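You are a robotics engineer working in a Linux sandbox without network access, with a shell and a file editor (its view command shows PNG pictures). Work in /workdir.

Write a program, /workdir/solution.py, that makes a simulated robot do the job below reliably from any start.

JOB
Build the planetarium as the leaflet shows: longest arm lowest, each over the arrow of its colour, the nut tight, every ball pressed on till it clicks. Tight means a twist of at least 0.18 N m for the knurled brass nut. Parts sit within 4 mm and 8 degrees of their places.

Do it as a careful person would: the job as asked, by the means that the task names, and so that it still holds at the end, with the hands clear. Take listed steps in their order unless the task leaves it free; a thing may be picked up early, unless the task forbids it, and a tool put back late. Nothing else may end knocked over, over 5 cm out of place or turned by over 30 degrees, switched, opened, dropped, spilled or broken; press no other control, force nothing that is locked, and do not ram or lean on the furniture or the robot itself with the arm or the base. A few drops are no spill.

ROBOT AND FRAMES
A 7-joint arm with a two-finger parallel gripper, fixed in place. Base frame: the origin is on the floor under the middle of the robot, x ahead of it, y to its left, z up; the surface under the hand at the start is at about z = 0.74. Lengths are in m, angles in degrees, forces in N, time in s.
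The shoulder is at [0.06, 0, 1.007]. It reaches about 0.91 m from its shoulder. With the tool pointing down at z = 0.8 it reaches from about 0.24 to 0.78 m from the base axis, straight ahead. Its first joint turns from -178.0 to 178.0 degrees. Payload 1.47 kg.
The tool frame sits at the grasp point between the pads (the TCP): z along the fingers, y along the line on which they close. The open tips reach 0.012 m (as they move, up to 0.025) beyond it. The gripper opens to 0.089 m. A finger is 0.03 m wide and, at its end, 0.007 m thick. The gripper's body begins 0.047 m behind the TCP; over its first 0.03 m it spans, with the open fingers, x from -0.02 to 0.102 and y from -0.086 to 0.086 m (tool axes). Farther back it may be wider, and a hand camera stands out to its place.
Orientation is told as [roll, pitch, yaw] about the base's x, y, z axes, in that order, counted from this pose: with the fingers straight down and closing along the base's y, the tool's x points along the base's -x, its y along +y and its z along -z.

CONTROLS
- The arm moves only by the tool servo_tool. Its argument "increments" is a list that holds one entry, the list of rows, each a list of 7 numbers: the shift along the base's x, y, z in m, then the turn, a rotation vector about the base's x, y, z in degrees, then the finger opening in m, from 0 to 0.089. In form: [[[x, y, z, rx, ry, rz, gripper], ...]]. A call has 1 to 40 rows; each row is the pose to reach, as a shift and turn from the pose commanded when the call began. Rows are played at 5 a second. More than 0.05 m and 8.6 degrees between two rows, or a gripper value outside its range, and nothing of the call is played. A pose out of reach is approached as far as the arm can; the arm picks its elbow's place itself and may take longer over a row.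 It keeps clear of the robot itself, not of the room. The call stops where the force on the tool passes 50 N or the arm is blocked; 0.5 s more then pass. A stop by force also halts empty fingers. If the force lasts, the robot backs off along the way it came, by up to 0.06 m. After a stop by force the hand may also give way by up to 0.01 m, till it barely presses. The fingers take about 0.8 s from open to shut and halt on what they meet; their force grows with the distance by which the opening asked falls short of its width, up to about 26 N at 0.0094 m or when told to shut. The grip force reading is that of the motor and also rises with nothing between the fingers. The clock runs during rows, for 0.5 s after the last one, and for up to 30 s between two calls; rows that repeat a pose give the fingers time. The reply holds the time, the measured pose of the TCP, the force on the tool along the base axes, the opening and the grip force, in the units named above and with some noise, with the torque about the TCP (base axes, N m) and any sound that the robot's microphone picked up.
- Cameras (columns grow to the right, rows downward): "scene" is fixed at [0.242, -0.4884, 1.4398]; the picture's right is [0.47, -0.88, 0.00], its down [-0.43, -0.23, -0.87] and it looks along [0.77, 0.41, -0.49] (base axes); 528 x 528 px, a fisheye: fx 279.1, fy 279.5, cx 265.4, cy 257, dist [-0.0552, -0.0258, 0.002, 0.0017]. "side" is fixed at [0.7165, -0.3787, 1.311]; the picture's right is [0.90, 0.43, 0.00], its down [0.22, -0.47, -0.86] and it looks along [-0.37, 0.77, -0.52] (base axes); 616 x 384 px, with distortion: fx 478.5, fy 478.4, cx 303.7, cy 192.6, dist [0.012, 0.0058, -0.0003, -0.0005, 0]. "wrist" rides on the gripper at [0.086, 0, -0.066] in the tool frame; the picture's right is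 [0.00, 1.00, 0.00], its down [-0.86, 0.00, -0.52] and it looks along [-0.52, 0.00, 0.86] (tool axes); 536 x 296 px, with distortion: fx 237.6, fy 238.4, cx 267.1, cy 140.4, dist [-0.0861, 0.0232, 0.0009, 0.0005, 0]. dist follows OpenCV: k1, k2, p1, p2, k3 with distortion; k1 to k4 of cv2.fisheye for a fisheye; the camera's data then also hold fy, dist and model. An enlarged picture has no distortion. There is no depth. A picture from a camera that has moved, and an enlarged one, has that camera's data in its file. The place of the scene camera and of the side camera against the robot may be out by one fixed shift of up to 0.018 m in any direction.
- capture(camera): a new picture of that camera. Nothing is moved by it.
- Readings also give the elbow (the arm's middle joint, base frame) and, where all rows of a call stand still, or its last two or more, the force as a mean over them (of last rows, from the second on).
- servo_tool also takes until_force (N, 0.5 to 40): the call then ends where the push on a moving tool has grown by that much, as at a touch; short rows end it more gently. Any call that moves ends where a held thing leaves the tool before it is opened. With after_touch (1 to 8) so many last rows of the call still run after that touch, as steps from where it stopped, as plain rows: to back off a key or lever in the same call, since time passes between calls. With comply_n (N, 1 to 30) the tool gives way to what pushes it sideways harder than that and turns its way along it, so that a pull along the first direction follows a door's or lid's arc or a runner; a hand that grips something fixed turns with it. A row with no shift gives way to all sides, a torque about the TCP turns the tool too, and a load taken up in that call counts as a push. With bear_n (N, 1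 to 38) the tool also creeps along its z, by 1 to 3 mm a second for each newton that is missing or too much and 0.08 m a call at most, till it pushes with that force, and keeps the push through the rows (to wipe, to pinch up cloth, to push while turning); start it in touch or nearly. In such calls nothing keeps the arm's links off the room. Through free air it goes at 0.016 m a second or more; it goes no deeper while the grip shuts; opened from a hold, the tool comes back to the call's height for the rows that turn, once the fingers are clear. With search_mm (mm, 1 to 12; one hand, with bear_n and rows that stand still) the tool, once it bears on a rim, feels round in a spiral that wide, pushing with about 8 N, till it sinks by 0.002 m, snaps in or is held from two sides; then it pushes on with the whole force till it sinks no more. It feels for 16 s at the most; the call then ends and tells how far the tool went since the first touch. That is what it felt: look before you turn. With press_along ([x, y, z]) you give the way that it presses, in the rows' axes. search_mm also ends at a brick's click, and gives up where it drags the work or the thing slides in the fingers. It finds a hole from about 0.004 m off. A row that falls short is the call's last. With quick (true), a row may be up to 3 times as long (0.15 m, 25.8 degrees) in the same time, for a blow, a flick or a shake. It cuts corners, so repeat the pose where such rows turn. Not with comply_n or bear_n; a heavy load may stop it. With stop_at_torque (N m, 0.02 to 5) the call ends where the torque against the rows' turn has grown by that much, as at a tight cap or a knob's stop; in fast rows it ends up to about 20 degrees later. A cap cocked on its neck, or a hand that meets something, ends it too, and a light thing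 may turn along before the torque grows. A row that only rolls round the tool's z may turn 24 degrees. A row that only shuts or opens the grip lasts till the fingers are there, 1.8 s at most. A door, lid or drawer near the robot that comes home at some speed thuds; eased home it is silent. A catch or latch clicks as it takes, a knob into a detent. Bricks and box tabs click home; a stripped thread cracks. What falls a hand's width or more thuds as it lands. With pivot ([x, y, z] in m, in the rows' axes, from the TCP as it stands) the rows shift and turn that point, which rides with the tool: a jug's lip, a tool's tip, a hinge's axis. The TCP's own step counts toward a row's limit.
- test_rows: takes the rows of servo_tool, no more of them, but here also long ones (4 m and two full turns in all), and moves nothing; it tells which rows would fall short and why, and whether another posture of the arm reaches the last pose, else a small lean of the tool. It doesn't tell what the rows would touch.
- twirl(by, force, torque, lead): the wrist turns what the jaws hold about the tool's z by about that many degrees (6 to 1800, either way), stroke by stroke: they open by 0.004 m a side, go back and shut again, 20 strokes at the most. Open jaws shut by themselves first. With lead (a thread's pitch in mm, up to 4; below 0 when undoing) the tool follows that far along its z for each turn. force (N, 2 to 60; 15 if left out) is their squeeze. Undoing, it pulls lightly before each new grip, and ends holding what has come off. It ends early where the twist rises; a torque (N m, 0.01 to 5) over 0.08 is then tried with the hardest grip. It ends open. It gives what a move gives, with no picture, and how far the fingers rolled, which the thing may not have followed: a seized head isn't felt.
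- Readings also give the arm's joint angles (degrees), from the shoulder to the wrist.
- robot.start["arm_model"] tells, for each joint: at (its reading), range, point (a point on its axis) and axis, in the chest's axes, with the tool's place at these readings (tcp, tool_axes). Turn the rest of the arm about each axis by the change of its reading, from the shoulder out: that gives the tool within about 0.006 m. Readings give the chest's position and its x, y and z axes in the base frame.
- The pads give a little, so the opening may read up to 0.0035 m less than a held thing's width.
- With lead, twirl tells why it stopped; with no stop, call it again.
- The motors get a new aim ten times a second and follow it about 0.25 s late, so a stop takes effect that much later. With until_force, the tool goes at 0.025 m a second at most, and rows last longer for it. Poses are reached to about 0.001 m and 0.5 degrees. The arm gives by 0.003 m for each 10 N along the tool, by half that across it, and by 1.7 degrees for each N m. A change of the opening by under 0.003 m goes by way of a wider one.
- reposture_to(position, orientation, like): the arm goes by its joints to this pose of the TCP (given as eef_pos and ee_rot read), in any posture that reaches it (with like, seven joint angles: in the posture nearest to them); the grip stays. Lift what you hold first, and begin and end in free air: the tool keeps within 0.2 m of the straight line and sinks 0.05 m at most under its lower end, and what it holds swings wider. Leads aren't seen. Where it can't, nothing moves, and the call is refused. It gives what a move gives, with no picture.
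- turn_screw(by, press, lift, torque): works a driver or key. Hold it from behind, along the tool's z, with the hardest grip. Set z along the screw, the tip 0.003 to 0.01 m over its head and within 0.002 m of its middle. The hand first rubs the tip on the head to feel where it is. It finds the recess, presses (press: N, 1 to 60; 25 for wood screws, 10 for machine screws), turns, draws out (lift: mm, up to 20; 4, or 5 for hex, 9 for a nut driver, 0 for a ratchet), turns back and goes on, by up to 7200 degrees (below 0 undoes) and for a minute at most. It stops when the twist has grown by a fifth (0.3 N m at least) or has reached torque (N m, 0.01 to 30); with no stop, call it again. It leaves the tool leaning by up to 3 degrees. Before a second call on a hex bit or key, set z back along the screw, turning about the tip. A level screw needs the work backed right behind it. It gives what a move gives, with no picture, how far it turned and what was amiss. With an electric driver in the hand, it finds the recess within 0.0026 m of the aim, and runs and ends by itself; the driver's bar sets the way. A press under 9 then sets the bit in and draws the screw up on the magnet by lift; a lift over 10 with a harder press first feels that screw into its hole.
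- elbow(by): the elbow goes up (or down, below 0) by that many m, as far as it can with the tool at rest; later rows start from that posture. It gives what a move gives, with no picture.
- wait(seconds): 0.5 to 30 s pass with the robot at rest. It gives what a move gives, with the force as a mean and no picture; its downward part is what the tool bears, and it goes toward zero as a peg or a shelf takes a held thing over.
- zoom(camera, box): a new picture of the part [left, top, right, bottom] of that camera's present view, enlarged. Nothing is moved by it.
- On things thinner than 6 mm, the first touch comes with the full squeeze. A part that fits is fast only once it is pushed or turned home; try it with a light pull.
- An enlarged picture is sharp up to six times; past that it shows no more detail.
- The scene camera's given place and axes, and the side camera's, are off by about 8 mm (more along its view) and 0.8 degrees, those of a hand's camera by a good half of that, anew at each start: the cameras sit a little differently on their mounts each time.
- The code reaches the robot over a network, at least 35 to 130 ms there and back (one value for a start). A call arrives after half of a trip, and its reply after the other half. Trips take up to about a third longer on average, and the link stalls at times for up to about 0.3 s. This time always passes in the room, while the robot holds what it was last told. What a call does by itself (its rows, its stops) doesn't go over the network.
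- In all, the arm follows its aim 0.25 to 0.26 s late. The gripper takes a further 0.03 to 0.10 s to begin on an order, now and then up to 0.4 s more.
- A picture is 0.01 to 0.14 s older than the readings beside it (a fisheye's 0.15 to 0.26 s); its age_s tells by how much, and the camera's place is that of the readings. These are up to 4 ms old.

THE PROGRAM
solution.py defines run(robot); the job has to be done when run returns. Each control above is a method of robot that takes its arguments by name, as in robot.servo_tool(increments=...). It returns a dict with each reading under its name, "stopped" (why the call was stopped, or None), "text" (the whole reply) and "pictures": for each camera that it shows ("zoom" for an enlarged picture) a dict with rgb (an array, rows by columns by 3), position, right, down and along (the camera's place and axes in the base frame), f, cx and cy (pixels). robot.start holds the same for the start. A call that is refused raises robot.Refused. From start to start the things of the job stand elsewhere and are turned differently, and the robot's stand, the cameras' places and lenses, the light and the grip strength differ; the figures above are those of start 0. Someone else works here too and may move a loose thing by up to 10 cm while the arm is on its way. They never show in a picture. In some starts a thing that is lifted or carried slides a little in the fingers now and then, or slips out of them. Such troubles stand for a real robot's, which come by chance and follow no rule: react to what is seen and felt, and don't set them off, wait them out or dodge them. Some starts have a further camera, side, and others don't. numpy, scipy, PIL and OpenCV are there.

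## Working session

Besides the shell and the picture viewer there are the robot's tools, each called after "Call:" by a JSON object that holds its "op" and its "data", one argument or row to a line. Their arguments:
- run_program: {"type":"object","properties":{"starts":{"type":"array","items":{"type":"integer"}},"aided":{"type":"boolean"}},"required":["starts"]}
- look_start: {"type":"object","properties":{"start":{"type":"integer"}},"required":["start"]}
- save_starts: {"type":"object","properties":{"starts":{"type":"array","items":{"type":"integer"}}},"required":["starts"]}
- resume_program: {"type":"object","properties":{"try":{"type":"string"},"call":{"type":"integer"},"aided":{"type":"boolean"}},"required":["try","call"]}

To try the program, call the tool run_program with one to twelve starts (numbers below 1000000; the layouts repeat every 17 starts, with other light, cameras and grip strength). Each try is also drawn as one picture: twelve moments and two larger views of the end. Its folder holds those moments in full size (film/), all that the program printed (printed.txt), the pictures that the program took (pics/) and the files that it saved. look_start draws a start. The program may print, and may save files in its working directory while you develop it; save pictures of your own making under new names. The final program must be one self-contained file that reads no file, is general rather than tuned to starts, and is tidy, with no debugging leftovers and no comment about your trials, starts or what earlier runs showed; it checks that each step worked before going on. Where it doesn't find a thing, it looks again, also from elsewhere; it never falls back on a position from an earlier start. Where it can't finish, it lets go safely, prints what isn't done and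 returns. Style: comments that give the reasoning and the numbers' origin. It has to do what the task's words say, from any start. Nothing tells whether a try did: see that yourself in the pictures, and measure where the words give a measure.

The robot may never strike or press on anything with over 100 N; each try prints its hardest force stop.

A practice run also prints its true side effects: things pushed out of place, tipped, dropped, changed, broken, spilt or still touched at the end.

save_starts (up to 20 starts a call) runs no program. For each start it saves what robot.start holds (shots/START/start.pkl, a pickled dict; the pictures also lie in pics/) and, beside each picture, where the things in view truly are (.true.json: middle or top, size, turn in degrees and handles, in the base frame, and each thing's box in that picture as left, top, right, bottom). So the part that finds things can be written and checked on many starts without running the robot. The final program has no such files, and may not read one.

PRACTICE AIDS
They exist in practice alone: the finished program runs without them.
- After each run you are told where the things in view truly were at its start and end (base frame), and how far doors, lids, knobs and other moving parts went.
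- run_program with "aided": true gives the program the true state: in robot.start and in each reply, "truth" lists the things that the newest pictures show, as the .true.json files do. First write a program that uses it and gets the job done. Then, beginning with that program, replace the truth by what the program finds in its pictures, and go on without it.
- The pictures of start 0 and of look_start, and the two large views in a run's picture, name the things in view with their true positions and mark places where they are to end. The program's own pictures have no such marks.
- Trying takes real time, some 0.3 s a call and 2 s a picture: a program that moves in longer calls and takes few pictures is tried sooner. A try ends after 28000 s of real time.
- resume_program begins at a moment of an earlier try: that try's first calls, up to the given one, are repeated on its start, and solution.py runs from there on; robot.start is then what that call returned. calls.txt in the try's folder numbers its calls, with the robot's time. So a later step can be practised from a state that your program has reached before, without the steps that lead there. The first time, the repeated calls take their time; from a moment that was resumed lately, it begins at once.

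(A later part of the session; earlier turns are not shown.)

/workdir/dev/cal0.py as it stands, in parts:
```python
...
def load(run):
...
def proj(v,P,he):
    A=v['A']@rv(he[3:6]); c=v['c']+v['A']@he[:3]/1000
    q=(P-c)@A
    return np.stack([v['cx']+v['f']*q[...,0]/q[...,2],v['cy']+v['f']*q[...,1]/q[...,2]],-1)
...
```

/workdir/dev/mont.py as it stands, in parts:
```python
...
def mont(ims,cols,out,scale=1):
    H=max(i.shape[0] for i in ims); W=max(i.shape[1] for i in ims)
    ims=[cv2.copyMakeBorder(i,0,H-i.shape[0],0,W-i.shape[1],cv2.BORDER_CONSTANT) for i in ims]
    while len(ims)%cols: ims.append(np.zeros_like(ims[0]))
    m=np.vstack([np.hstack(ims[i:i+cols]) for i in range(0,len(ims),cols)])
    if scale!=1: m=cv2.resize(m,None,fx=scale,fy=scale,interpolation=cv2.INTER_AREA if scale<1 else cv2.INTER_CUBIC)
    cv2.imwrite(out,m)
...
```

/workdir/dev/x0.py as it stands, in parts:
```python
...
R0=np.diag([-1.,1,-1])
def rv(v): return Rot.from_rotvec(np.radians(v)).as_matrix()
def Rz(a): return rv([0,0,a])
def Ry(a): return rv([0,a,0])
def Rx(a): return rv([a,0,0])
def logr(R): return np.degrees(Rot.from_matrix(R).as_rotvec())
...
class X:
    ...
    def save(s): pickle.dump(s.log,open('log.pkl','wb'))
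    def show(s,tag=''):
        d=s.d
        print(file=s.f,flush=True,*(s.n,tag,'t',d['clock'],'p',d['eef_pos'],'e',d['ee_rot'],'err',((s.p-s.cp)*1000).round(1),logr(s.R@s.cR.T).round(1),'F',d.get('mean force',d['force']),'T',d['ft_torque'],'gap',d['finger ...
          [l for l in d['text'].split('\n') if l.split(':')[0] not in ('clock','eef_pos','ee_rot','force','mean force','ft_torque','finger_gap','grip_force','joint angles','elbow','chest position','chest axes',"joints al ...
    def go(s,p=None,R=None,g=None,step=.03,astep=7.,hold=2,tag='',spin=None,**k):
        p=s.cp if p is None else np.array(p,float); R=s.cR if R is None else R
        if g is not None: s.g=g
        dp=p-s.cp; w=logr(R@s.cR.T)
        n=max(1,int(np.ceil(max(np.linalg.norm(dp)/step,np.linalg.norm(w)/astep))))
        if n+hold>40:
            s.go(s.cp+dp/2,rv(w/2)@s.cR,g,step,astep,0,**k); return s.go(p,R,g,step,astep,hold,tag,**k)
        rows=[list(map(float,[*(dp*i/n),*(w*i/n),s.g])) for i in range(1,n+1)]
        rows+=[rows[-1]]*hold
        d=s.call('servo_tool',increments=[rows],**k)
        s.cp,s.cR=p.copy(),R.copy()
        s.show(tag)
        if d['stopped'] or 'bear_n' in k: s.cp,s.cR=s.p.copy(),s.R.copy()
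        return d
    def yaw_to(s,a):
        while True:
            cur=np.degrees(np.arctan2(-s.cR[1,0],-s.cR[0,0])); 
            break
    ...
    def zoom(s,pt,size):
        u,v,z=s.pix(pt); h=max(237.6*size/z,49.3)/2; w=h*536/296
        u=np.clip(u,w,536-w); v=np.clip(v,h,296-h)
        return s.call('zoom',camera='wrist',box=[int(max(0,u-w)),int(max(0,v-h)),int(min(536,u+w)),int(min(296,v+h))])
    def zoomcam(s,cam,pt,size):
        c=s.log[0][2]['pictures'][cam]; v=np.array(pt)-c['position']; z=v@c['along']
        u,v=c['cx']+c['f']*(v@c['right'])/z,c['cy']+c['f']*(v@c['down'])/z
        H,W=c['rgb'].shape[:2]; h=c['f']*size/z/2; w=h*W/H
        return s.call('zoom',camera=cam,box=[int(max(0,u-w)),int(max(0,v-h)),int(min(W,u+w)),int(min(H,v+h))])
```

View /workdir/v/a.png

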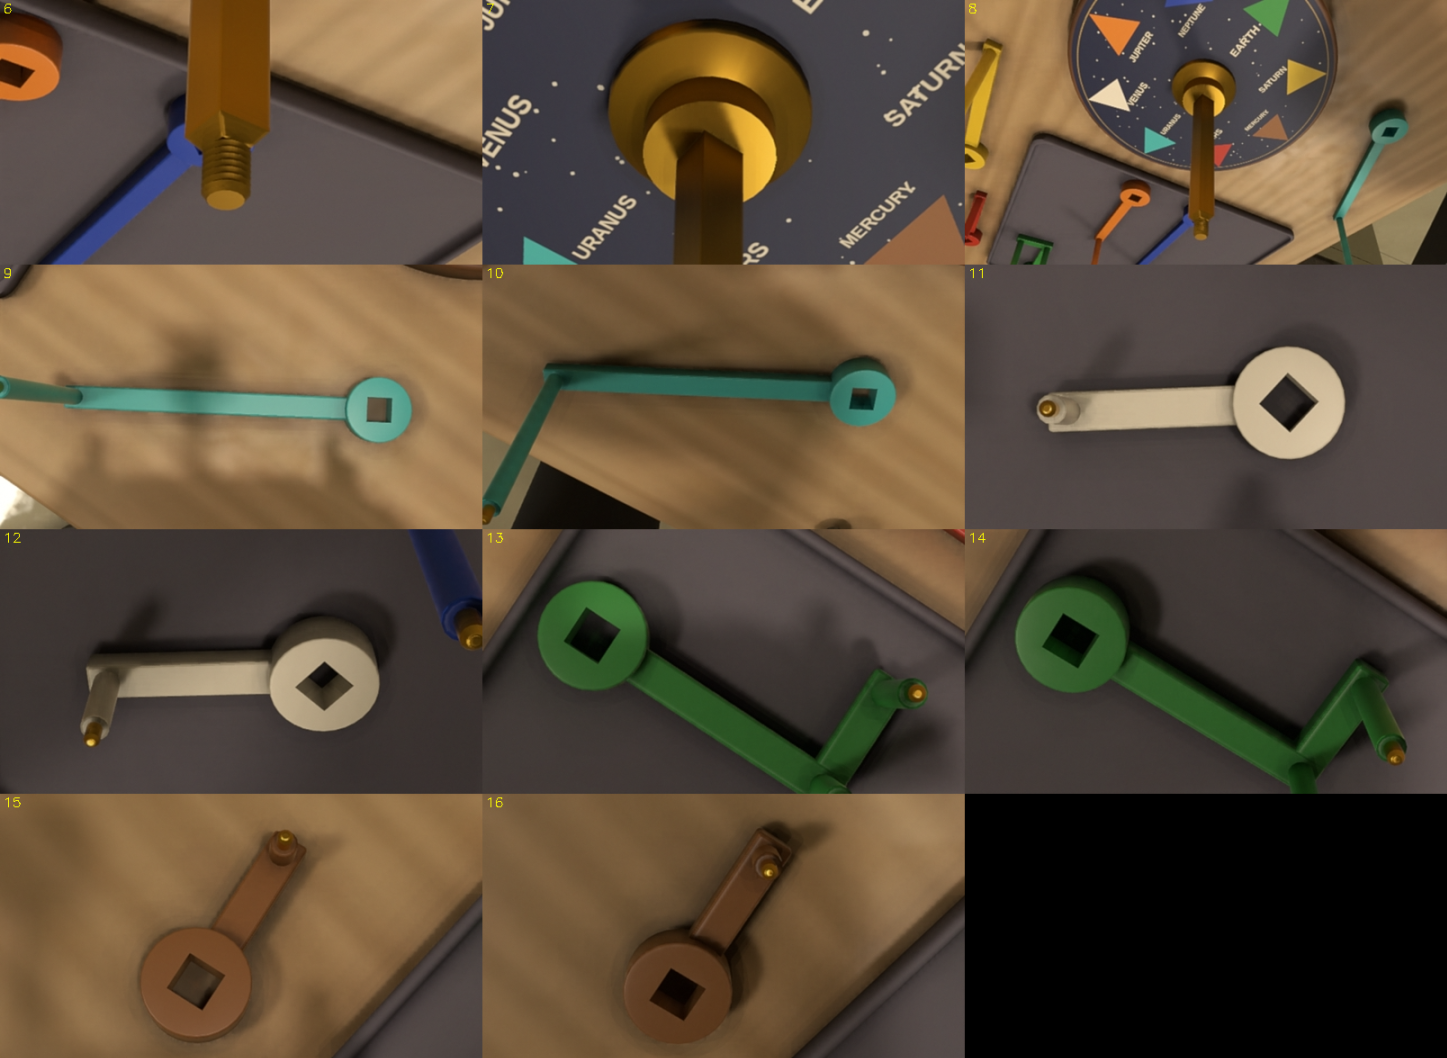

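View /workdir/v/b.png

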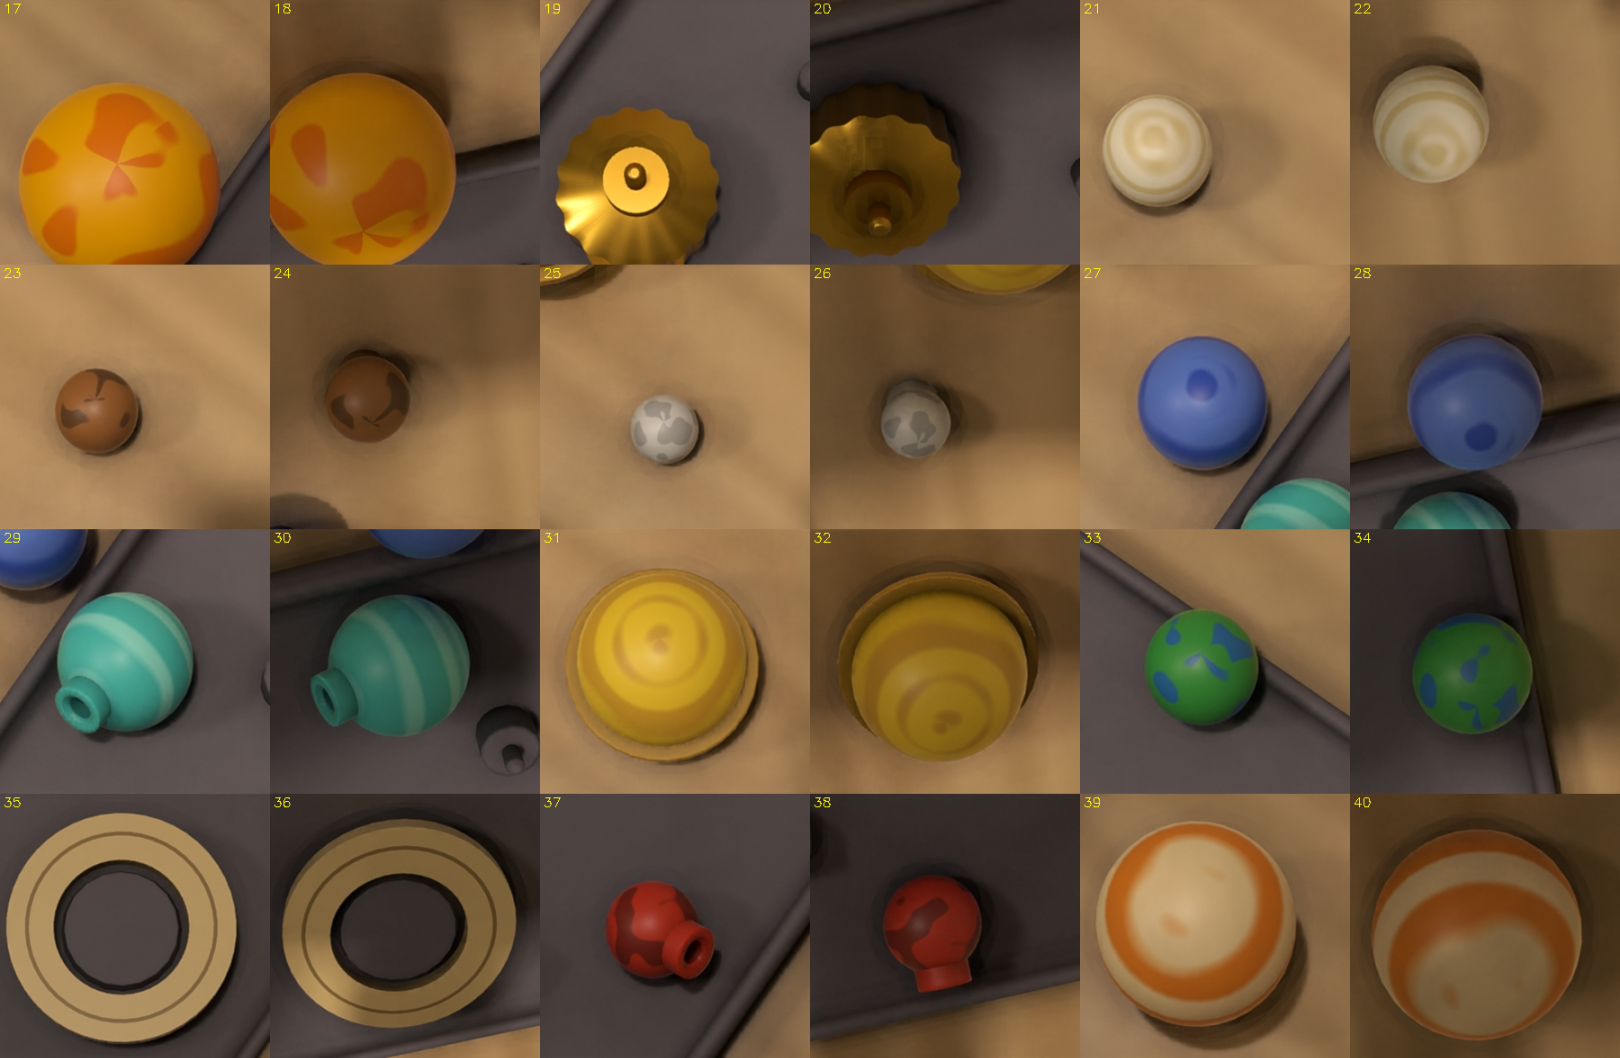

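```bash
cd /workdir/dev; cat > meas.py <<'E'
from cal0 import *
from mont import mont
def frame(x,y,z,yaw=0,pitch=0,roll=0):
    T=np.eye(4); T[:3,:3]=Rz(yaw)@Ry(pitch)@Rx(roll); T[:3,3]=x,y,z; return T
def circ(r,z,x=0,y=0,n=64):
    a=np.arange(n)*2*np.pi/n; return np.c_[x+r*np.cos(a),y+r*np.sin(a),np.full(n,z)]
def cyl(r,z0,z1,x=0,y=0,r1=None): return np.vstack([circ(r,z0,x,y),circ(r if r1 is None else r1,z1,x,y)])
def box(x0,x1,y0,y1,z0,z1): return np.array([[x,y,z] for x in (x0,x1) for y in (y0,y1) for z in (z0,z1)],float)
def sph(r,z=0,x=0,y=0,n=3000):
    i=np.arange(n)+.5; c=1-2*i/n; s=np.sqrt(1-c*c); a=i*2.399963
    return np.c_[x+r*s*np.cos(a),y+r*s*np.sin(a),z+r*c]
def W(T,P): return (P@T[:3,:3].T+T[:3,3])/1000
def fit(V,he,model,par,fixed=(),rngs=(10,6,4,3,2,2),out=None,scale=1):
    """model(par)->T,[solids],[loops]"""
    names=[k for k in par if k not in fixed]; par=dict(par)
    for rng in rngs:
        T,S,L=model(par); M=[]
        for v in V:
            U=[proj(v,W(T,s),he) for s in S+L]; H=[cv2.convexHull(u.astype(np.float32),returnPoints=False)[:,0] for u in U]
            off=np.cumsum([0]+[len(u) for u in U]); ia=[];ib=[];tt=[];UV=[];N=[]
            for k,(u,h) in enumerate(zip(U,H)):
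                a,b=h,np.roll(h,-1); ln=np.linalg.norm(u[b]-u[a],axis=1); cum=np.r_[0,np.cumsum(ln)]
                s=np.arange(1,cum[-1],3.); j=np.searchsorted(cum,s)-1; t=(s-cum[j])/ln[j]
                uv=u[a[j]]*(1-t[:,None])+u[b[j]]*t[:,None]; d=(u[b[j]]-u[a[j]])/ln[j][:,None]; n=np.c_[d[:,1],-d[:,0]]
                ok=(uv[:,0]>5)&(uv[:,0]<530)&(uv[:,1]>5)&(uv[:,1]<288)
                if k<len(S):
                  for m in range(len(S)):
                    if m!=k: ok&=np.array([cv2.pointPolygonTest(U[m][H[m]].astype(np.float32),(float(p[0]),float(p[1])),True)<-1.0 for p in uv])
                ia+=list(off[k]+a[j][ok]); ib+=list(off[k]+b[j][ok]); tt+=list(t[ok]); UV+=list(uv[ok]); N+=list(n[ok])
            uv=np.array(UV); n=np.array(N)
            s=np.arange(-rng-1.5,rng+1.51,.5); g=uv[:,None]+s[None,:,None]*n[:,None]
            im=cv2.remap(np.sqrt(v['rgb']*255),g[...,0].astype(np.float32),g[...,1].astype(np.float32),cv2.INTER_LINEAR)
            d=np.linalg.norm(im[:,:-4]-im[:,4:],axis=-1); j=d[:,1:-1].argmax(1)+1; r=np.arange(len(j))
            a,b,c=d[r,j-1],d[r,j],d[r,j+1]; o=np.clip(.5*(a-c)/np.minimum(a-2*b+c,-1e-6),-1,1)
            M.append((np.array(ia),np.array(ib),np.array(tt)[:,None],uv+n*(s[j+2]+o*.5)[:,None],n,np.clip(b/25,0,1),uv))
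        x0=np.array([par[k] for k in names],float)
        def res(x):
            T,S,L=model({**par,**dict(zip(names,x))}); P=W(T,np.vstack(S+L))
            return np.concatenate([((proj(v,P[a]*(1-t)+P[b]*t,he)-e)*n).sum(1)*w for v,(a,b,t,e,n,w,_) in zip(V,M)]+[(x-x0)*.3])
        s=least_squares(res,x0,loss='cauchy',f_scale=rng/5); par.update(zip(names,s.x))
    print({k:round(float(par[k]),2) for k in names},'med',np.median(np.abs(s.fun)).round(2))
    if out is not None:
        for v,m in zip(V,M):
            im=v['rgb'][...,::-1].astype(np.uint8).copy()
            for p in m[-1]: im[int(round(p[1])),int(round(p[0]))]=255,0,255
            out.append(im)
    return par
E
cat > t.py <<'E'
from meas import *
V4=load('004'); V=load('005')
he=np.array([3.0022,1.7982,7.7169,0.7731,0.0996,0.4992]); O=[]
def post(p):
    T=frame(p['x'],p['y'],0,p['yaw']); w=p['w']/2
    return T,[cyl(p['rs'],p['z1'],p['z2']),np.vstack([box(-w,w,-w,w,p['zc'],p['z1']),box(-3,3,-3,3,p['z1']+2,p['z1']+2)]),cyl(p['rc'],760,p['zc']),cyl(p['rf'],758.5,p['zf'])],[circ(p['rc'],p['zc'])]
fit(V[6:8]+V4[1:12:2],he,post,dict(x=364.7,y=474.8,yaw=-48.1,w=10,rs=4,z1=866,z2=879,zc=771,rc=14,rf=22,zf=759.5),out=O)
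def disc(p): return frame(364.7,474.8,0),[cyl(p['r'],740,758.5)],[circ(p['r2'],758.5)]
fit(V[:6],he,disc,dict(r=90,r2=88),rngs=(3,2,1))
def arm(p):
    T=frame(p['x'],p['y'],p['z'],p['yaw'],p['pitch']); L=p['L']; s=p['s']/2
    S=[cyl(p['r'],0,p['h']),box(0,L+p['e'],-p['w']/2,p['w']/2,p['b0'],p['b1']),cyl(p['rr'],p['b1'],p['z2'],L),cyl(p['rp'],p['z2'],p['top'],L)]
    return T,S,[box(-s,s,-s,s,p['h'],p['h'])@Rz(p['hy']).T,circ(p['r'],p['h'])]
def start(cx,cy,z,yaw,ln,top,hy,pitch=0):
    o=14-ln/2
    return dict(x=cx+o*np.cos(np.radians(yaw)),y=cy+o*np.sin(np.radians(yaw)),z=z,yaw=yaw,pitch=pitch,L=ln-18,e=4,s=10.4,r=14,h=12,w=10,b0=1,b1=7,rr=3.5,z2=top-6,top=top,rp=1.7,hy=hy)
fit(V[9:11],he,arm,start(230,352,740,167,150,95,0),fixed=('z','pitch','top','z2','rp','hy'),out=O)
fit(V[11:13],he,arm,start(29,588,746,142,75,34,45,1),fixed=('z','pitch','hy'),out=O)
fit(V[15:17],he,arm,start(32,751,740,57,60,22,0),fixed=('z','pitch','hy'),out=O)
mont(O[:2]+O[8:],3,'../v/a.png')
E
python3 t.py
```

```text
{'x': 364.67, 'y': 474.74, 'yaw': -48.62, 'w': 9.81, 'rs': 3.86, 'z1': 866.89, 'z2': 878.01, 'zc': 774.52, 'rc': 14.06, 'rf': 21.83, 'zf': 761.93} med 0.56
{'r': 89.6, 'r2': 89.52} med 0.42
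{'x': 291.33, 'y': 337.91, 'yaw': 166.93, 'L': 131.04, 'e': 4.35, 's': 10.44, 'r': 13.82, 'h': 12.56, 'w': 9.03, 'b0': 6.77, 'b1': 8.13, 'rr': 3.25} med 0.25
{'x': 48.58, 'y': 573.02, 'yaw': 141.73, 'L': 55.85, 'e': 5.04, 's': 10.42, 'r': 13.94, 'h': 12.59, 'w': 9.95, 'b0': 2.07, 'b1': 7.91, 'rr': 3.54, 'z2': 28.72, 'top': 33.72, 'rp': 1.83} med 0.17
{'x': 24.16, 'y': 737.46, 'yaw': 57.92, 'L': 39.75, 'e': 6.55, 's': 10.46, 'r': 13.72, 'h': 12.53, 'w': 9.46, 'b0': 4.38, 'b1': 11.21, 'rr': 1.75, 'z2': 23.28, 'top': 22.15, 'rp': 2.44} med 0.34
```

View /workdir/v/a.png

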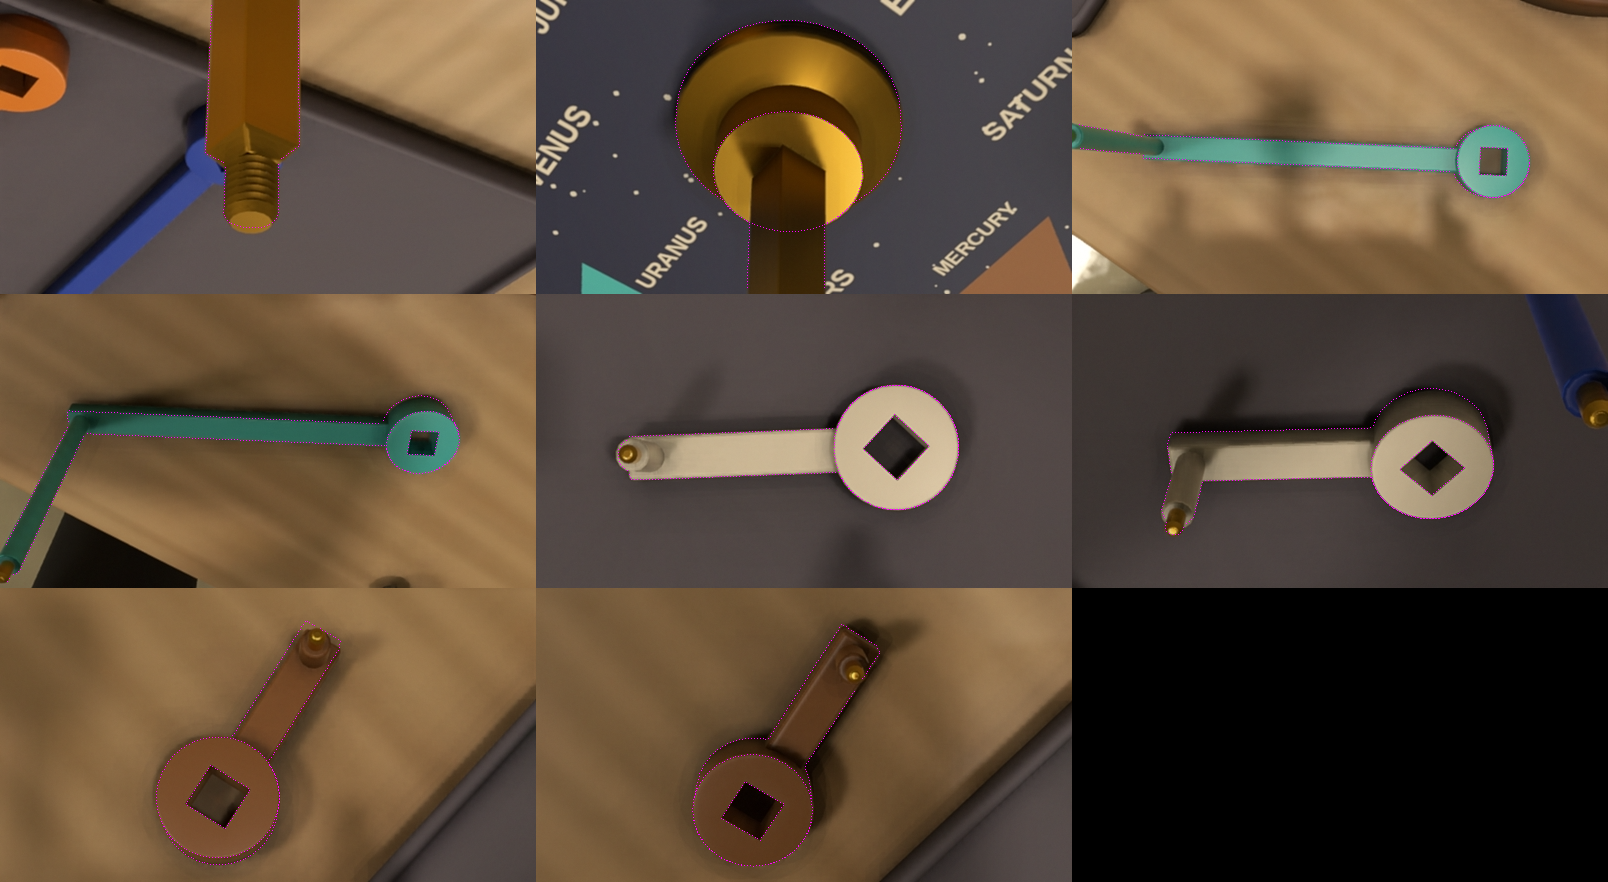

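```bash
cd /workdir/dev; cat > t.py <<'E'
from meas import *
V=load('005')
he=np.array([3.0022,1.7982,7.7169,0.7731,0.0996,0.4992]); O=[]
def tri2(vs,uvs):
    M=np.zeros((3,3)); b=np.zeros(3)
    for v,uv in zip(vs,uvs):
        A=v['A']@rv(he[3:6]); c=v['c']+v['A']@he[:3]/1000; d=A@[(uv[0]-v['cx'])/v['f'],(uv[1]-v['cy'])/v['f'],1]; d/=np.linalg.norm(d)
        Q=np.eye(3)-np.outer(d,d); M+=Q; b+=Q@c
    return np.linalg.solve(M,b)*1000
def m(k,u,v): j=k-17; return (u-270*(j%6))/.9+118,(v-264.6*(j//6))/.9
def ball(p):
    T=frame(p['x'],p['y'],p['z'],p.get('yaw',0),p.get('tilt',0)); S=[sph(p['r'],n=8000)]; L=[]
    if 'rs' in p: S.append(cyl(p['rs'],-p['d'],0)); 
    if 'rh' in p: L.append(circ(p['rh'],-p['d']))
    if 'rf' in p: S.append(cyl(p['rf'],p['f0'],p['f1']))
    return T,S,L
for n,k,a,b,r,e in (('sun',17,(120,183),(358,170),22,{}),('white',21,(1158,150),(1431,123),10,{}),('brown',23,(97,411),(368,398),7.5,{}),('moon',25,(664,429),(916,424),6,{}),('blue',27,(1203,402),(1475,402),12,{}),
   ('teal',29,(125,661),(399,665),12.5,dict(yaw=None)),('yellow',31,(662,662),(939,677),15,dict(rf=18.5,f0=-5,f1=-3)),('green',33,(1202,668),(1472,674),10.5,{}),('red',37,(654,929),(932,924),8.5,dict(yaw=None)),('orange',39,(1196,923),(1477,934),18,{})):
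    c=tri2(V[k:k+2],[m(k,*a),m(k+1,*b)])
    if 'yaw' in e:
        s=tri2(V[k:k+2],[m(k,79,708),m(k+1,328,698)] if n=='teal' else [m(k,692,953),m(k+1,944,988)])-c
        e=dict(yaw=np.degrees(np.arctan2(-s[1],-s[0])),tilt=np.degrees(np.arccos(-s[2]/np.linalg.norm(s))),rs=4.7,d=np.linalg.norm(s)); print(e)
    print(n,end=' '); fit(V[k:k+2],he,ball,dict(x=c[0],y=c[1],z=c[2],r=r,**e),out=O if e else None)
c=tri2(V[35:37],[m(35,121,926),m(36,398,929)])
fit(V[35:37],he,lambda p:(frame(p['x'],p['y'],p['z']),[],[circ(p['ro'],0),circ(p['ri'],0),circ(p['rm'],0)]),dict(x=c[0],y=c[1],z=c[2],ro=28,ri=16.4,rm=23),rngs=(5,3,2,2),out=O)
c=tri2(V[19:21],[m(19,635,173),m(20,880,224)]); print('pin top',c); print('boss',tri2(V[19:21],[m(19,636,180),m(20,878,208)]))
fit(V[19:21],he,lambda p:(frame(p['x'],p['y'],0),[cyl(p['r'],p['z0'],p['z1'])],[circ(p['rb'],p['zb']),circ(p['r'],p['z1'])]),dict(x=c[0],y=c[1],r=14.7,z0=746.5,z1=758,rb=6,zb=c[2]-6),out=O)
mont([i[:,80:440] for i in O],4,'../v/a.png')
# gripper
log=pickle.load(open('/workdir/runs/004_start8/log.pkl','rb'))
def side(i,u,v):
    p=log[i][2]['pictures']['zoom']; d=[l[2] for l in log[:i] if 'eef_pos' in l[2]][-1]; R=eul(d['ee_rot'])
    r=p['along']+p['right']*(u-p['cx'])/p['f']+p['down']*(v-p['cy'])/p['f']
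    return R.T@(p['position']-d['eef_pos']),R.T@r/np.linalg.norm(r)
def tt(*o):
    M=np.zeros((3,3)); b=np.zeros(3)
    for c,d in [side(*k) for k in o]: Q=np.eye(3)-np.outer(d,d); M+=Q; b+=Q@c
    return (np.linalg.solve(M,b)*1000).round(1)
print('box low L',tt((2,300,208),(5,203,577-385)),'low R',tt((2,357,206),(5,233,587-385)),'top L',tt((2,301,141),(5,203,521-385)),'top R',tt((2,357,142),(5,233,527-385)))
print('tip',tt((2,222,338),(5,223,696-385)))
E
python3 t.py
```

```text
sun {'x': 441.96, 'y': 297.5, 'z': 767.19, 'r': 24.07} med 0.31
white {'x': 273.11, 'y': 251.63, 'z': 753.65, 'r': 10.52} med 0.21
brown {'x': 507.49, 'y': 408.47, 'z': 750.4, 'r': 7.97} med 0.61
moon {'x': 627.95, 'y': 368.94, 'z': 748.04, 'r': 6.53} med 0.16
blue {'x': 514.95, 'y': 364.73, 'z': 755.55, 'r': 12.52} med 0.29
{'yaw': np.float64(41.33990867660641), 'tilt': np.float64(116.92163825075859), 'rs': 4.7, 'd': np.float64(15.272168290901869)}
teal {'x': 529.25, 'y': 333.92, 'z': 758.62, 'r': 13.03, 'yaw': 40.91, 'tilt': 118.4, 'rs': 5.0, 'd': 16.12} med 0.37
yellow {'x': 611.66, 'y': 416.36, 'z': 760.92, 'r': 15.12, 'rf': 18.54, 'f0': -5.55, 'f1': -3.67} med 0.16
green {'x': 652.59, 'y': 280.62, 'z': 760.3, 'r': 11.02} med 0.27
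{'yaw': np.float64(130.5800697598998), 'tilt': np.float64(125.88283159860241), 'rs': 4.7, 'd': np.float64(11.898072020440663)}
red {'x': 548.35, 'y': 83.94, 'z': 754.87, 'r': 9.03, 'yaw': 133.31, 'tilt': 118.97, 'rs': 4.97, 'd': 11.57} med 0.23
orange {'x': 588.9, 'y': 30.33, 'z': 762.88, 'r': 19.01} med 0.28
{'x': 612.22, 'y': 179.53, 'z': 760.7, 'ro': 28.07, 'ri': 16.5, 'rm': 23.47} med 0.11
pin top [427.1206 213.4786 770.6492]
boss [427.094  213.3804 765.5509]
{'x': 427.03, 'y': 213.33, 'r': 15.0, 'z0': 746.89, 'z1': 759.07, 'rb': 6.06, 'zb': 766.22} med 1.18
box low L [-61.6 -27.3 -73. ] low R [-59.9   5.2 -73. ] top L [ -61.7  -28.8 -108.4] top R [ -59.7    2.6 -107.9]
tip [-23.4 -59.9  19.2]
```

View /workdir/v/a.png

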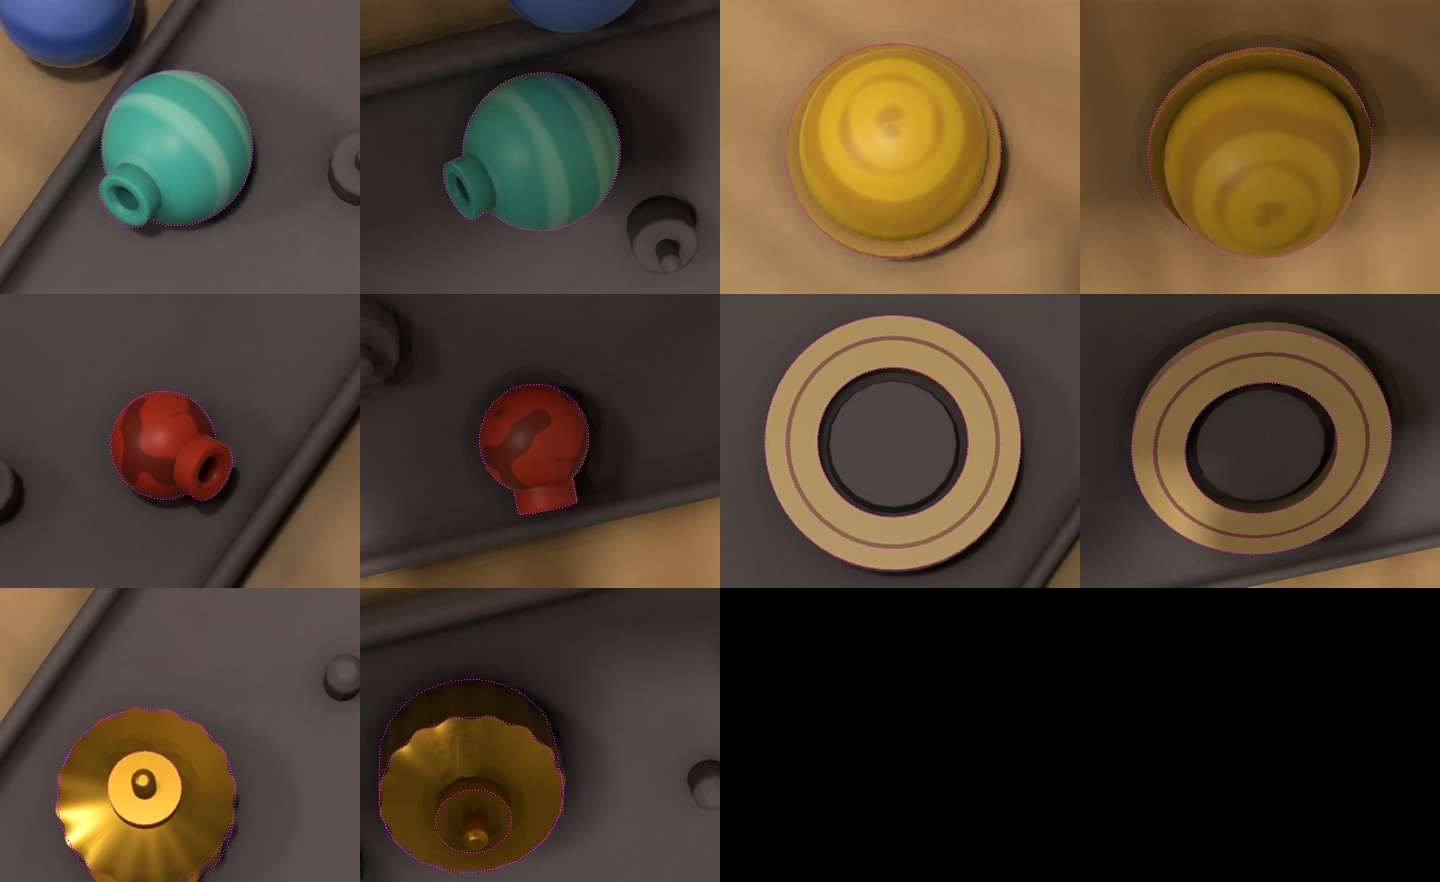

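```bash
cd /workdir/dev; cat > t.py <<'E'
from meas import *
V=load('005')+load('004')[::2]
A=np.vstack([np.c_[v['R'],np.eye(3)] for v in V]); b=np.concatenate([v['c']-v['p'] for v in V])*1000
x=np.linalg.lstsq(A,b,rcond=None)[0]; print(x,(A@x-b).reshape(-1,3).std(0),np.abs(A@x-b).max())
M=Rot.from_matrix([v['R'].T@v['A'] for v in V]).mean().as_matrix(); print(M, np.std([logr(v['R'].T@v['A']@M.T) for v in V],0), np.degrees(np.arctan2(-M[0,2],M[2,2])))
import pickle
am=pickle.load(open('../shots/8/start.pkl','rb')); print(am['arm_model'],am['eef_pos'])
# FK check
m=am['arm_model']
def fk(q):
    T=np.eye(4)
    for a,p,q0,qq in zip(m['axis'],m['point'],m['at'],q):
        R=rv(np.array(a)*(qq-q0)); E=np.eye(4); E[:3,:3]=R; E[:3,3]=p-R@p; T=T@E
    return T[:3,:3]@m['tcp']+T[:3,3]+am['chest position']
print(np.array([(fk(v['d']['joint angles'])-v['p'])*1000 for v in V[::4]]).round(1).T)
E
python3 t.py; awk '{print}' ../runs/005_start8/out.txt | sed 's/.*err/err/; s/F \[.*q \[/q [/' | cut -c1-110 | sed -n '8,26p'
```

```text
[ 86.4407  -0.0833 -66.3206   1.076   -0.0562   0.4171] [0.1504 0.1428 0.1914] 0.6108600446265626
[[-0.0004 -0.8563 -0.5164]
 [ 1.     -0.0003 -0.0002]
 [-0.     -0.5164  0.8563]] [0.0407 0.0348 0.0265] 31.092371362309056
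{'at': [84.96, -39.09, -65.28, 110.11, -35.0, 88.89, -153.55], 'range': [[-175.0, 175.0], [-116.0, 118.0], [-175.0, 175.0], [-3.0, 181.0], [-175.0, 175.0], [-95.0, 178.0], [-175.0, 175.0]], 'point': [[0.06, 0.0, 0.0], [0.06, 0.0, 0.0], [0.0438, -0.184, 0.2274], [0.0928, -0.1712, 0.2413], [0.4203, -0.0581, 0.2982], [0.4203, -0.0581, 0.2982], [0.4884, -0.0244, 0.2012]], 'axis': [[0.0, 0.0, 1.0], [-0.9961, 0.0878, 0.0], [-0.0554, -0.6281, 0.7762], [-0.3547, 0.739, 0.5727], [0.8955, 0.4447, -0.0193], [-0.4448, 0.8956, -0.0009], [0.0005, -0.0008, -1.0]], 'slides': [False, False, False, False, False, False, False], 'tcp': [0.4885, -0.0245, 0.0514], 'tool_axes': [[-1.0, 0.0006, -0.0005], [0.0006, 1.0, -0.0008], [0.0005, -0.0008, -1.0]]} [0.4885, -0.0247, 1.0583]
[[-0.4 -0.3 -0.   0.3 -0.5 -0.2 -0.4 -0.3 -0.5 -0.1 -0.2 -0.1  0.1]
 [-0.1  0.3 -0.3 -0.1 -0.2  0.4  0.5  0.1  0.8  0.1  0.  -0.3  0. ]
 [ 0.  -0.7 -0.3 -0.2 -0.7 -0.   0.1  0.4 -0.   0.3  0.2 -0.7  0.4]]
err [  0.7  -4.8 -15. ] [ 0.1 -0.1 -0.2] q [70.8, 18.2, -14.3, 88.1, 4.6, 74.2, -73.9]  []
err [ -2.   -5.8 -14.4] [-0.1  0.   0.1] q [60.1, 42.3, -31.2, 61.9, 37.3, 99.5, 42.5]  []
err [ -1.1  -5.5 -13.4] [-0.1  0.  -0.1] q [80.3, -2.4, -21.2, 116.2, -0.9, 66.1, -20.4]  []
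err [ -0.4  -5.8 -14.2] [ 0.   0.1 -0. ] q [76.9, -40.8, -24.5, 171.4, -8.2, 18.5, -18.9]  []
err [  0.2  -6.  -14.7] [0.  0.2 0.1] q [84.9, -2.3, -19.1, 129.4, -0.7, 52.9, -13.8]  []
err [ -1.7  -7.6 -16.5] [0.  0.  0.1] q [105.1, 10.5, -3.4, 122.3, -43.6, 35.0, 85.5]  []
err [ -1.9  -5.4 -13.7] [-0.   0.1  0.1] q [86.3, 33.3, 4.7, 82.0, -2.7, 64.8, 41.4]  []
err [ -1.6  -6.4 -13.5] [-0.  -0.1 -0.1] q [77.2, 29.5, 6.9, 99.3, -13.1, 20.8, 13.3]  []
err [ -5.8 -39.8 -14.1] [11.1 -2.1  0.1] q [80.3, 61.8, 8.8, 35.8, -9.1, 71.5, 5.6]  ['out of reach, approache
err [ -5.3 -38.2 -13.3] [11.1 -0.2  0. ] q [93.4, 26.0, -3.5, 113.6, -23.2, -1.9, 24.3]  []
err [ -5.3 -44.8 -11.9] [12.5 -0.2  0.1] q [88.5, 61.8, 12.1, 37.9, -12.3, 68.7, 6.3]  ['out of reach, approac
err [ -6.1 -45.9 -12.2] [12.1 -1.9  0. ] q [55.3, -18.3, -1.1, 132.0, 6.3, 55.4, -28.9]  []
err [ -5.8 -43.9 -14.3] [12.2 -2.2  0.2] q [58.5, -15.1, -37.1, 147.3, 35.9, 32.5, -87.8]  []
err [ -6.1 -43.8 -14.2] [10.7  6.1  0. ] q [63.6, 5.9, -18.5, 120.6, -6.8, 55.9, -70.9]  []
err [ -6.4 -45.1 -11. ] [12.1 -2.2  0.1] q [52.6, -24.7, -46.3, 153.2, 22.4, 36.2, -89.9]  []
err [ -5.7 -42.6 -11.8] [10.9  6.2  0. ] q [57.3, -5.6, -18.8, 135.3, -11.8, 51.6, -73.9]  []
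err [ -6.1 -43.9 -12.3] [12.3 -2.3 -0. ] q [37.1, -65.1, -28.6, 180.5, 2.7, 44.0, -61.5]  []
err [ -5.8 -42.5 -11.8] [10.7  6.2 -0.1] q [60.4, -21.0, -1.4, 149.5, -8.6, 55.6, -55.7]  []
err [ -5.5 -44.3 -11.1] [12.1 -2.2 -0. ] q [50.7, 8.5, -21.5, 126.4, 52.6, 35.1, -91.3]  []
```

```bash
cd /workdir; python3 - <<'E'
s=open('dev/x0.py').read()
s=s.replace("if d['stopped'] or 'bear_n' in k:","if d['stopped'] or 'bear_n' in k or 'out of reach' in d['text']:")
s=s.replace("    def yaw_to(s,a):","""    def fine(s,p,R=None,tol=.0003,n=8,tag='fine'):
        p=np.array(p,float); R=s.cR if R is None else R
        s.go(p,R,hold=3,tag=tag,step=.015)
        for i in range(n):
            e=p-s.p
            if np.linalg.norm(e[:2])<tol and abs(e[2])<.0007: break
            s.go(s.cp+e,rv(logr(R@s.R.T))@s.cR,hold=2,tag='  e=%s'%(e*1000).round(1))
    def yaw_to(s,a):""")
s=s.replace("""'q',d['joint angles'],""","").replace("""'t',d['clock'],""","")
open('dev/x0.py','w').write(s)
E
cat > solution.py <<'E'
import sys; sys.path.insert(0,'/workdir/dev')
from x0 import *
def u(a): return np.array([np.cos(np.radians(a)),np.sin(np.radians(a)),0])
Z=np.array([0,0,1.])
def run(robot):
    x=X(robot)
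    B=np.array([0.3636,0.4748,0.74]); by=-48.14
    try:
        x.go([.4,.25,1.02],Rz(-90)@R0,g=.089)
        hub=np.array([.29025,.33797,.74]); g=hub+.045*u(166.93)+.026*Z
        x.go(g+.2*Z,Rz(166.93)@R0,g=.03)
        x.fine(g+.01*Z); x.go(x.cp-.01*Z,step=.005,tag='down'); x.zoom(hub,.05)
        x.go(g=0,hold=5,tag='shut'); x.zoom(hub,.05)
        x.go(x.cp+.19*Z,tag='lift'); x.zoom(hub+.19*Z,.05)
        a=by+180; p=B+.045*u(a)+.026*Z
        x.go(p+.19*Z,Rz(a)@R0); x.fine(p+.142*Z); x.zoom(B+.14*Z,.05)
        for i in range(9): x.go(x.cp-.002*Z,tag='in')
        x.zoom(B+.13*Z,.05)
        x.go(x.cp-.1*Z,step=.005,until_force=5,tag='seat'); x.zoom(B+.05*Z,.08)
        x.go(x.cp+.0005*Z,g=.03,hold=4,tag='open'); x.go(x.cp+.18*Z)
        pin=B+.131*u(a)+.141*Z
        b=np.array([.5139,.3648,.7551]); R=Rz(-130)@R0
        x.go(b+.25*Z,R,g=.04); x.fine(b+.03*Z); x.fine(b+.013*Z); x.zoom(b,.04)
        x.go(g=0.015,hold=5,tag='shut'); x.zoom(b,.04); x.go(x.cp+.2*Z); x.zoom(b+.2*Z,.04)
        x.go(pin+.07*Z); x.fine(pin+(.013+.0155+.002)*Z); x.zoom(pin+.01*Z,.05)
        x.zoomcam('side',pin,.1)
        for i in range(22):
            d=x.go(x.cp-.0006*Z,tag='press',hold=3)
            if abs(d['force'][2])>16: break
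        x.zoom(pin+.01*Z,.05); x.zoomcam('side',pin,.1)
        x.go(x.cp+.004*Z,tag='pull',hold=3)
        x.go(g=.04,hold=4); x.go(x.cp+.05*Z); x.zoomcam('side',pin-.05*Z,.3)
    finally: x.save()
E
```

```text
(no output)
```

Call:
{"op": "run_program", "data": {
  "starts": [8]
}}

```text
start 8: the program ran to its end; ended at 130 s after 89 calls; force stops 0; side effects: none; picture: runs/006_start8/film.png
truly, at the start (base frame, m): star chart base middle [0.364, 0.475, 0.809], turned -48.0 degrees; blue planet arm middle [0.155, 0.563, 0.799], turned 136.0 degrees; teal planet arm middle [0.23, 0.352, 0.787], turned 167.0 degrees; yellow planet arm middle [0.362, 0.653, 0.781], turned -44.0 degrees; flat planet ring middle [0.611, 0.179, 0.758], turned -45.0 degrees; orange planet arm middle [0.218, 0.597, 0.781], turned 136.0 degrees; red planet arm middle [0.231, 0.757, 0.769], turned -45.0 degrees; green planet arm middle [0.149, 0.737, 0.771], turned -44.0 degrees; white planet arm middle [0.029, 0.588, 0.763], turned 142.0 degrees; brown planet arm middle [0.032, 0.751, 0.751], turned 57.0 degrees; blue planet middle [0.513, 0.365, 0.754], turned -25.0 degrees; teal planet middle [0.527, 0.333, 0.759], turned 131.0 degrees; yellow planet middle [0.61, 0.416, 0.757], turned -6.0 degrees; orange planet middle [0.588, 0.03, 0.76], turned 63.0 degrees; red planet middle [0.548, 0.083, 0.755], turned 169.0 degrees; green planet middle [0.651, 0.281, 0.758], turned -62.0 degrees
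truly, at the end (base frame, m): star chart base middle [0.347, 0.49, 0.809], turned -47.0 degrees; blue planet arm middle [0.155, 0.563, 0.799], turned 136.0 degrees; teal planet arm middle [0.304, 0.536, 0.818], turned 133.0 degrees; yellow planet arm middle [0.362, 0.653, 0.781], turned -44.0 degrees; flat planet ring middle [0.611, 0.179, 0.758], turned -45.0 degrees; orange planet arm middle [0.218, 0.597, 0.781], turned 136.0 degrees; red planet arm middle [0.231, 0.757, 0.769], turned -45.0 degrees; green planet arm middle [0.149, 0.737, 0.771], turned -44.0 degrees; white planet arm middle [0.029, 0.588, 0.763], turned 142.0 degrees; brown planet arm middle [0.032, 0.751, 0.751], turned 57.0 degrees; blue planet middle [0.513, 0.359, 0.754], turned -14.0 degrees; teal planet middle [0.517, 0.323, 0.758], turned 113.0 degrees; yellow planet middle [0.61, 0.416, 0.757], turned -6.0 degrees; orange planet middle [0.588, 0.03, 0.76], turned 63.0 degrees; red planet middle [0.548, 0.083, 0.755], turned 169.0 degrees; green planet middle [0.651, 0.28, 0.758], turned -62.0 degrees
```

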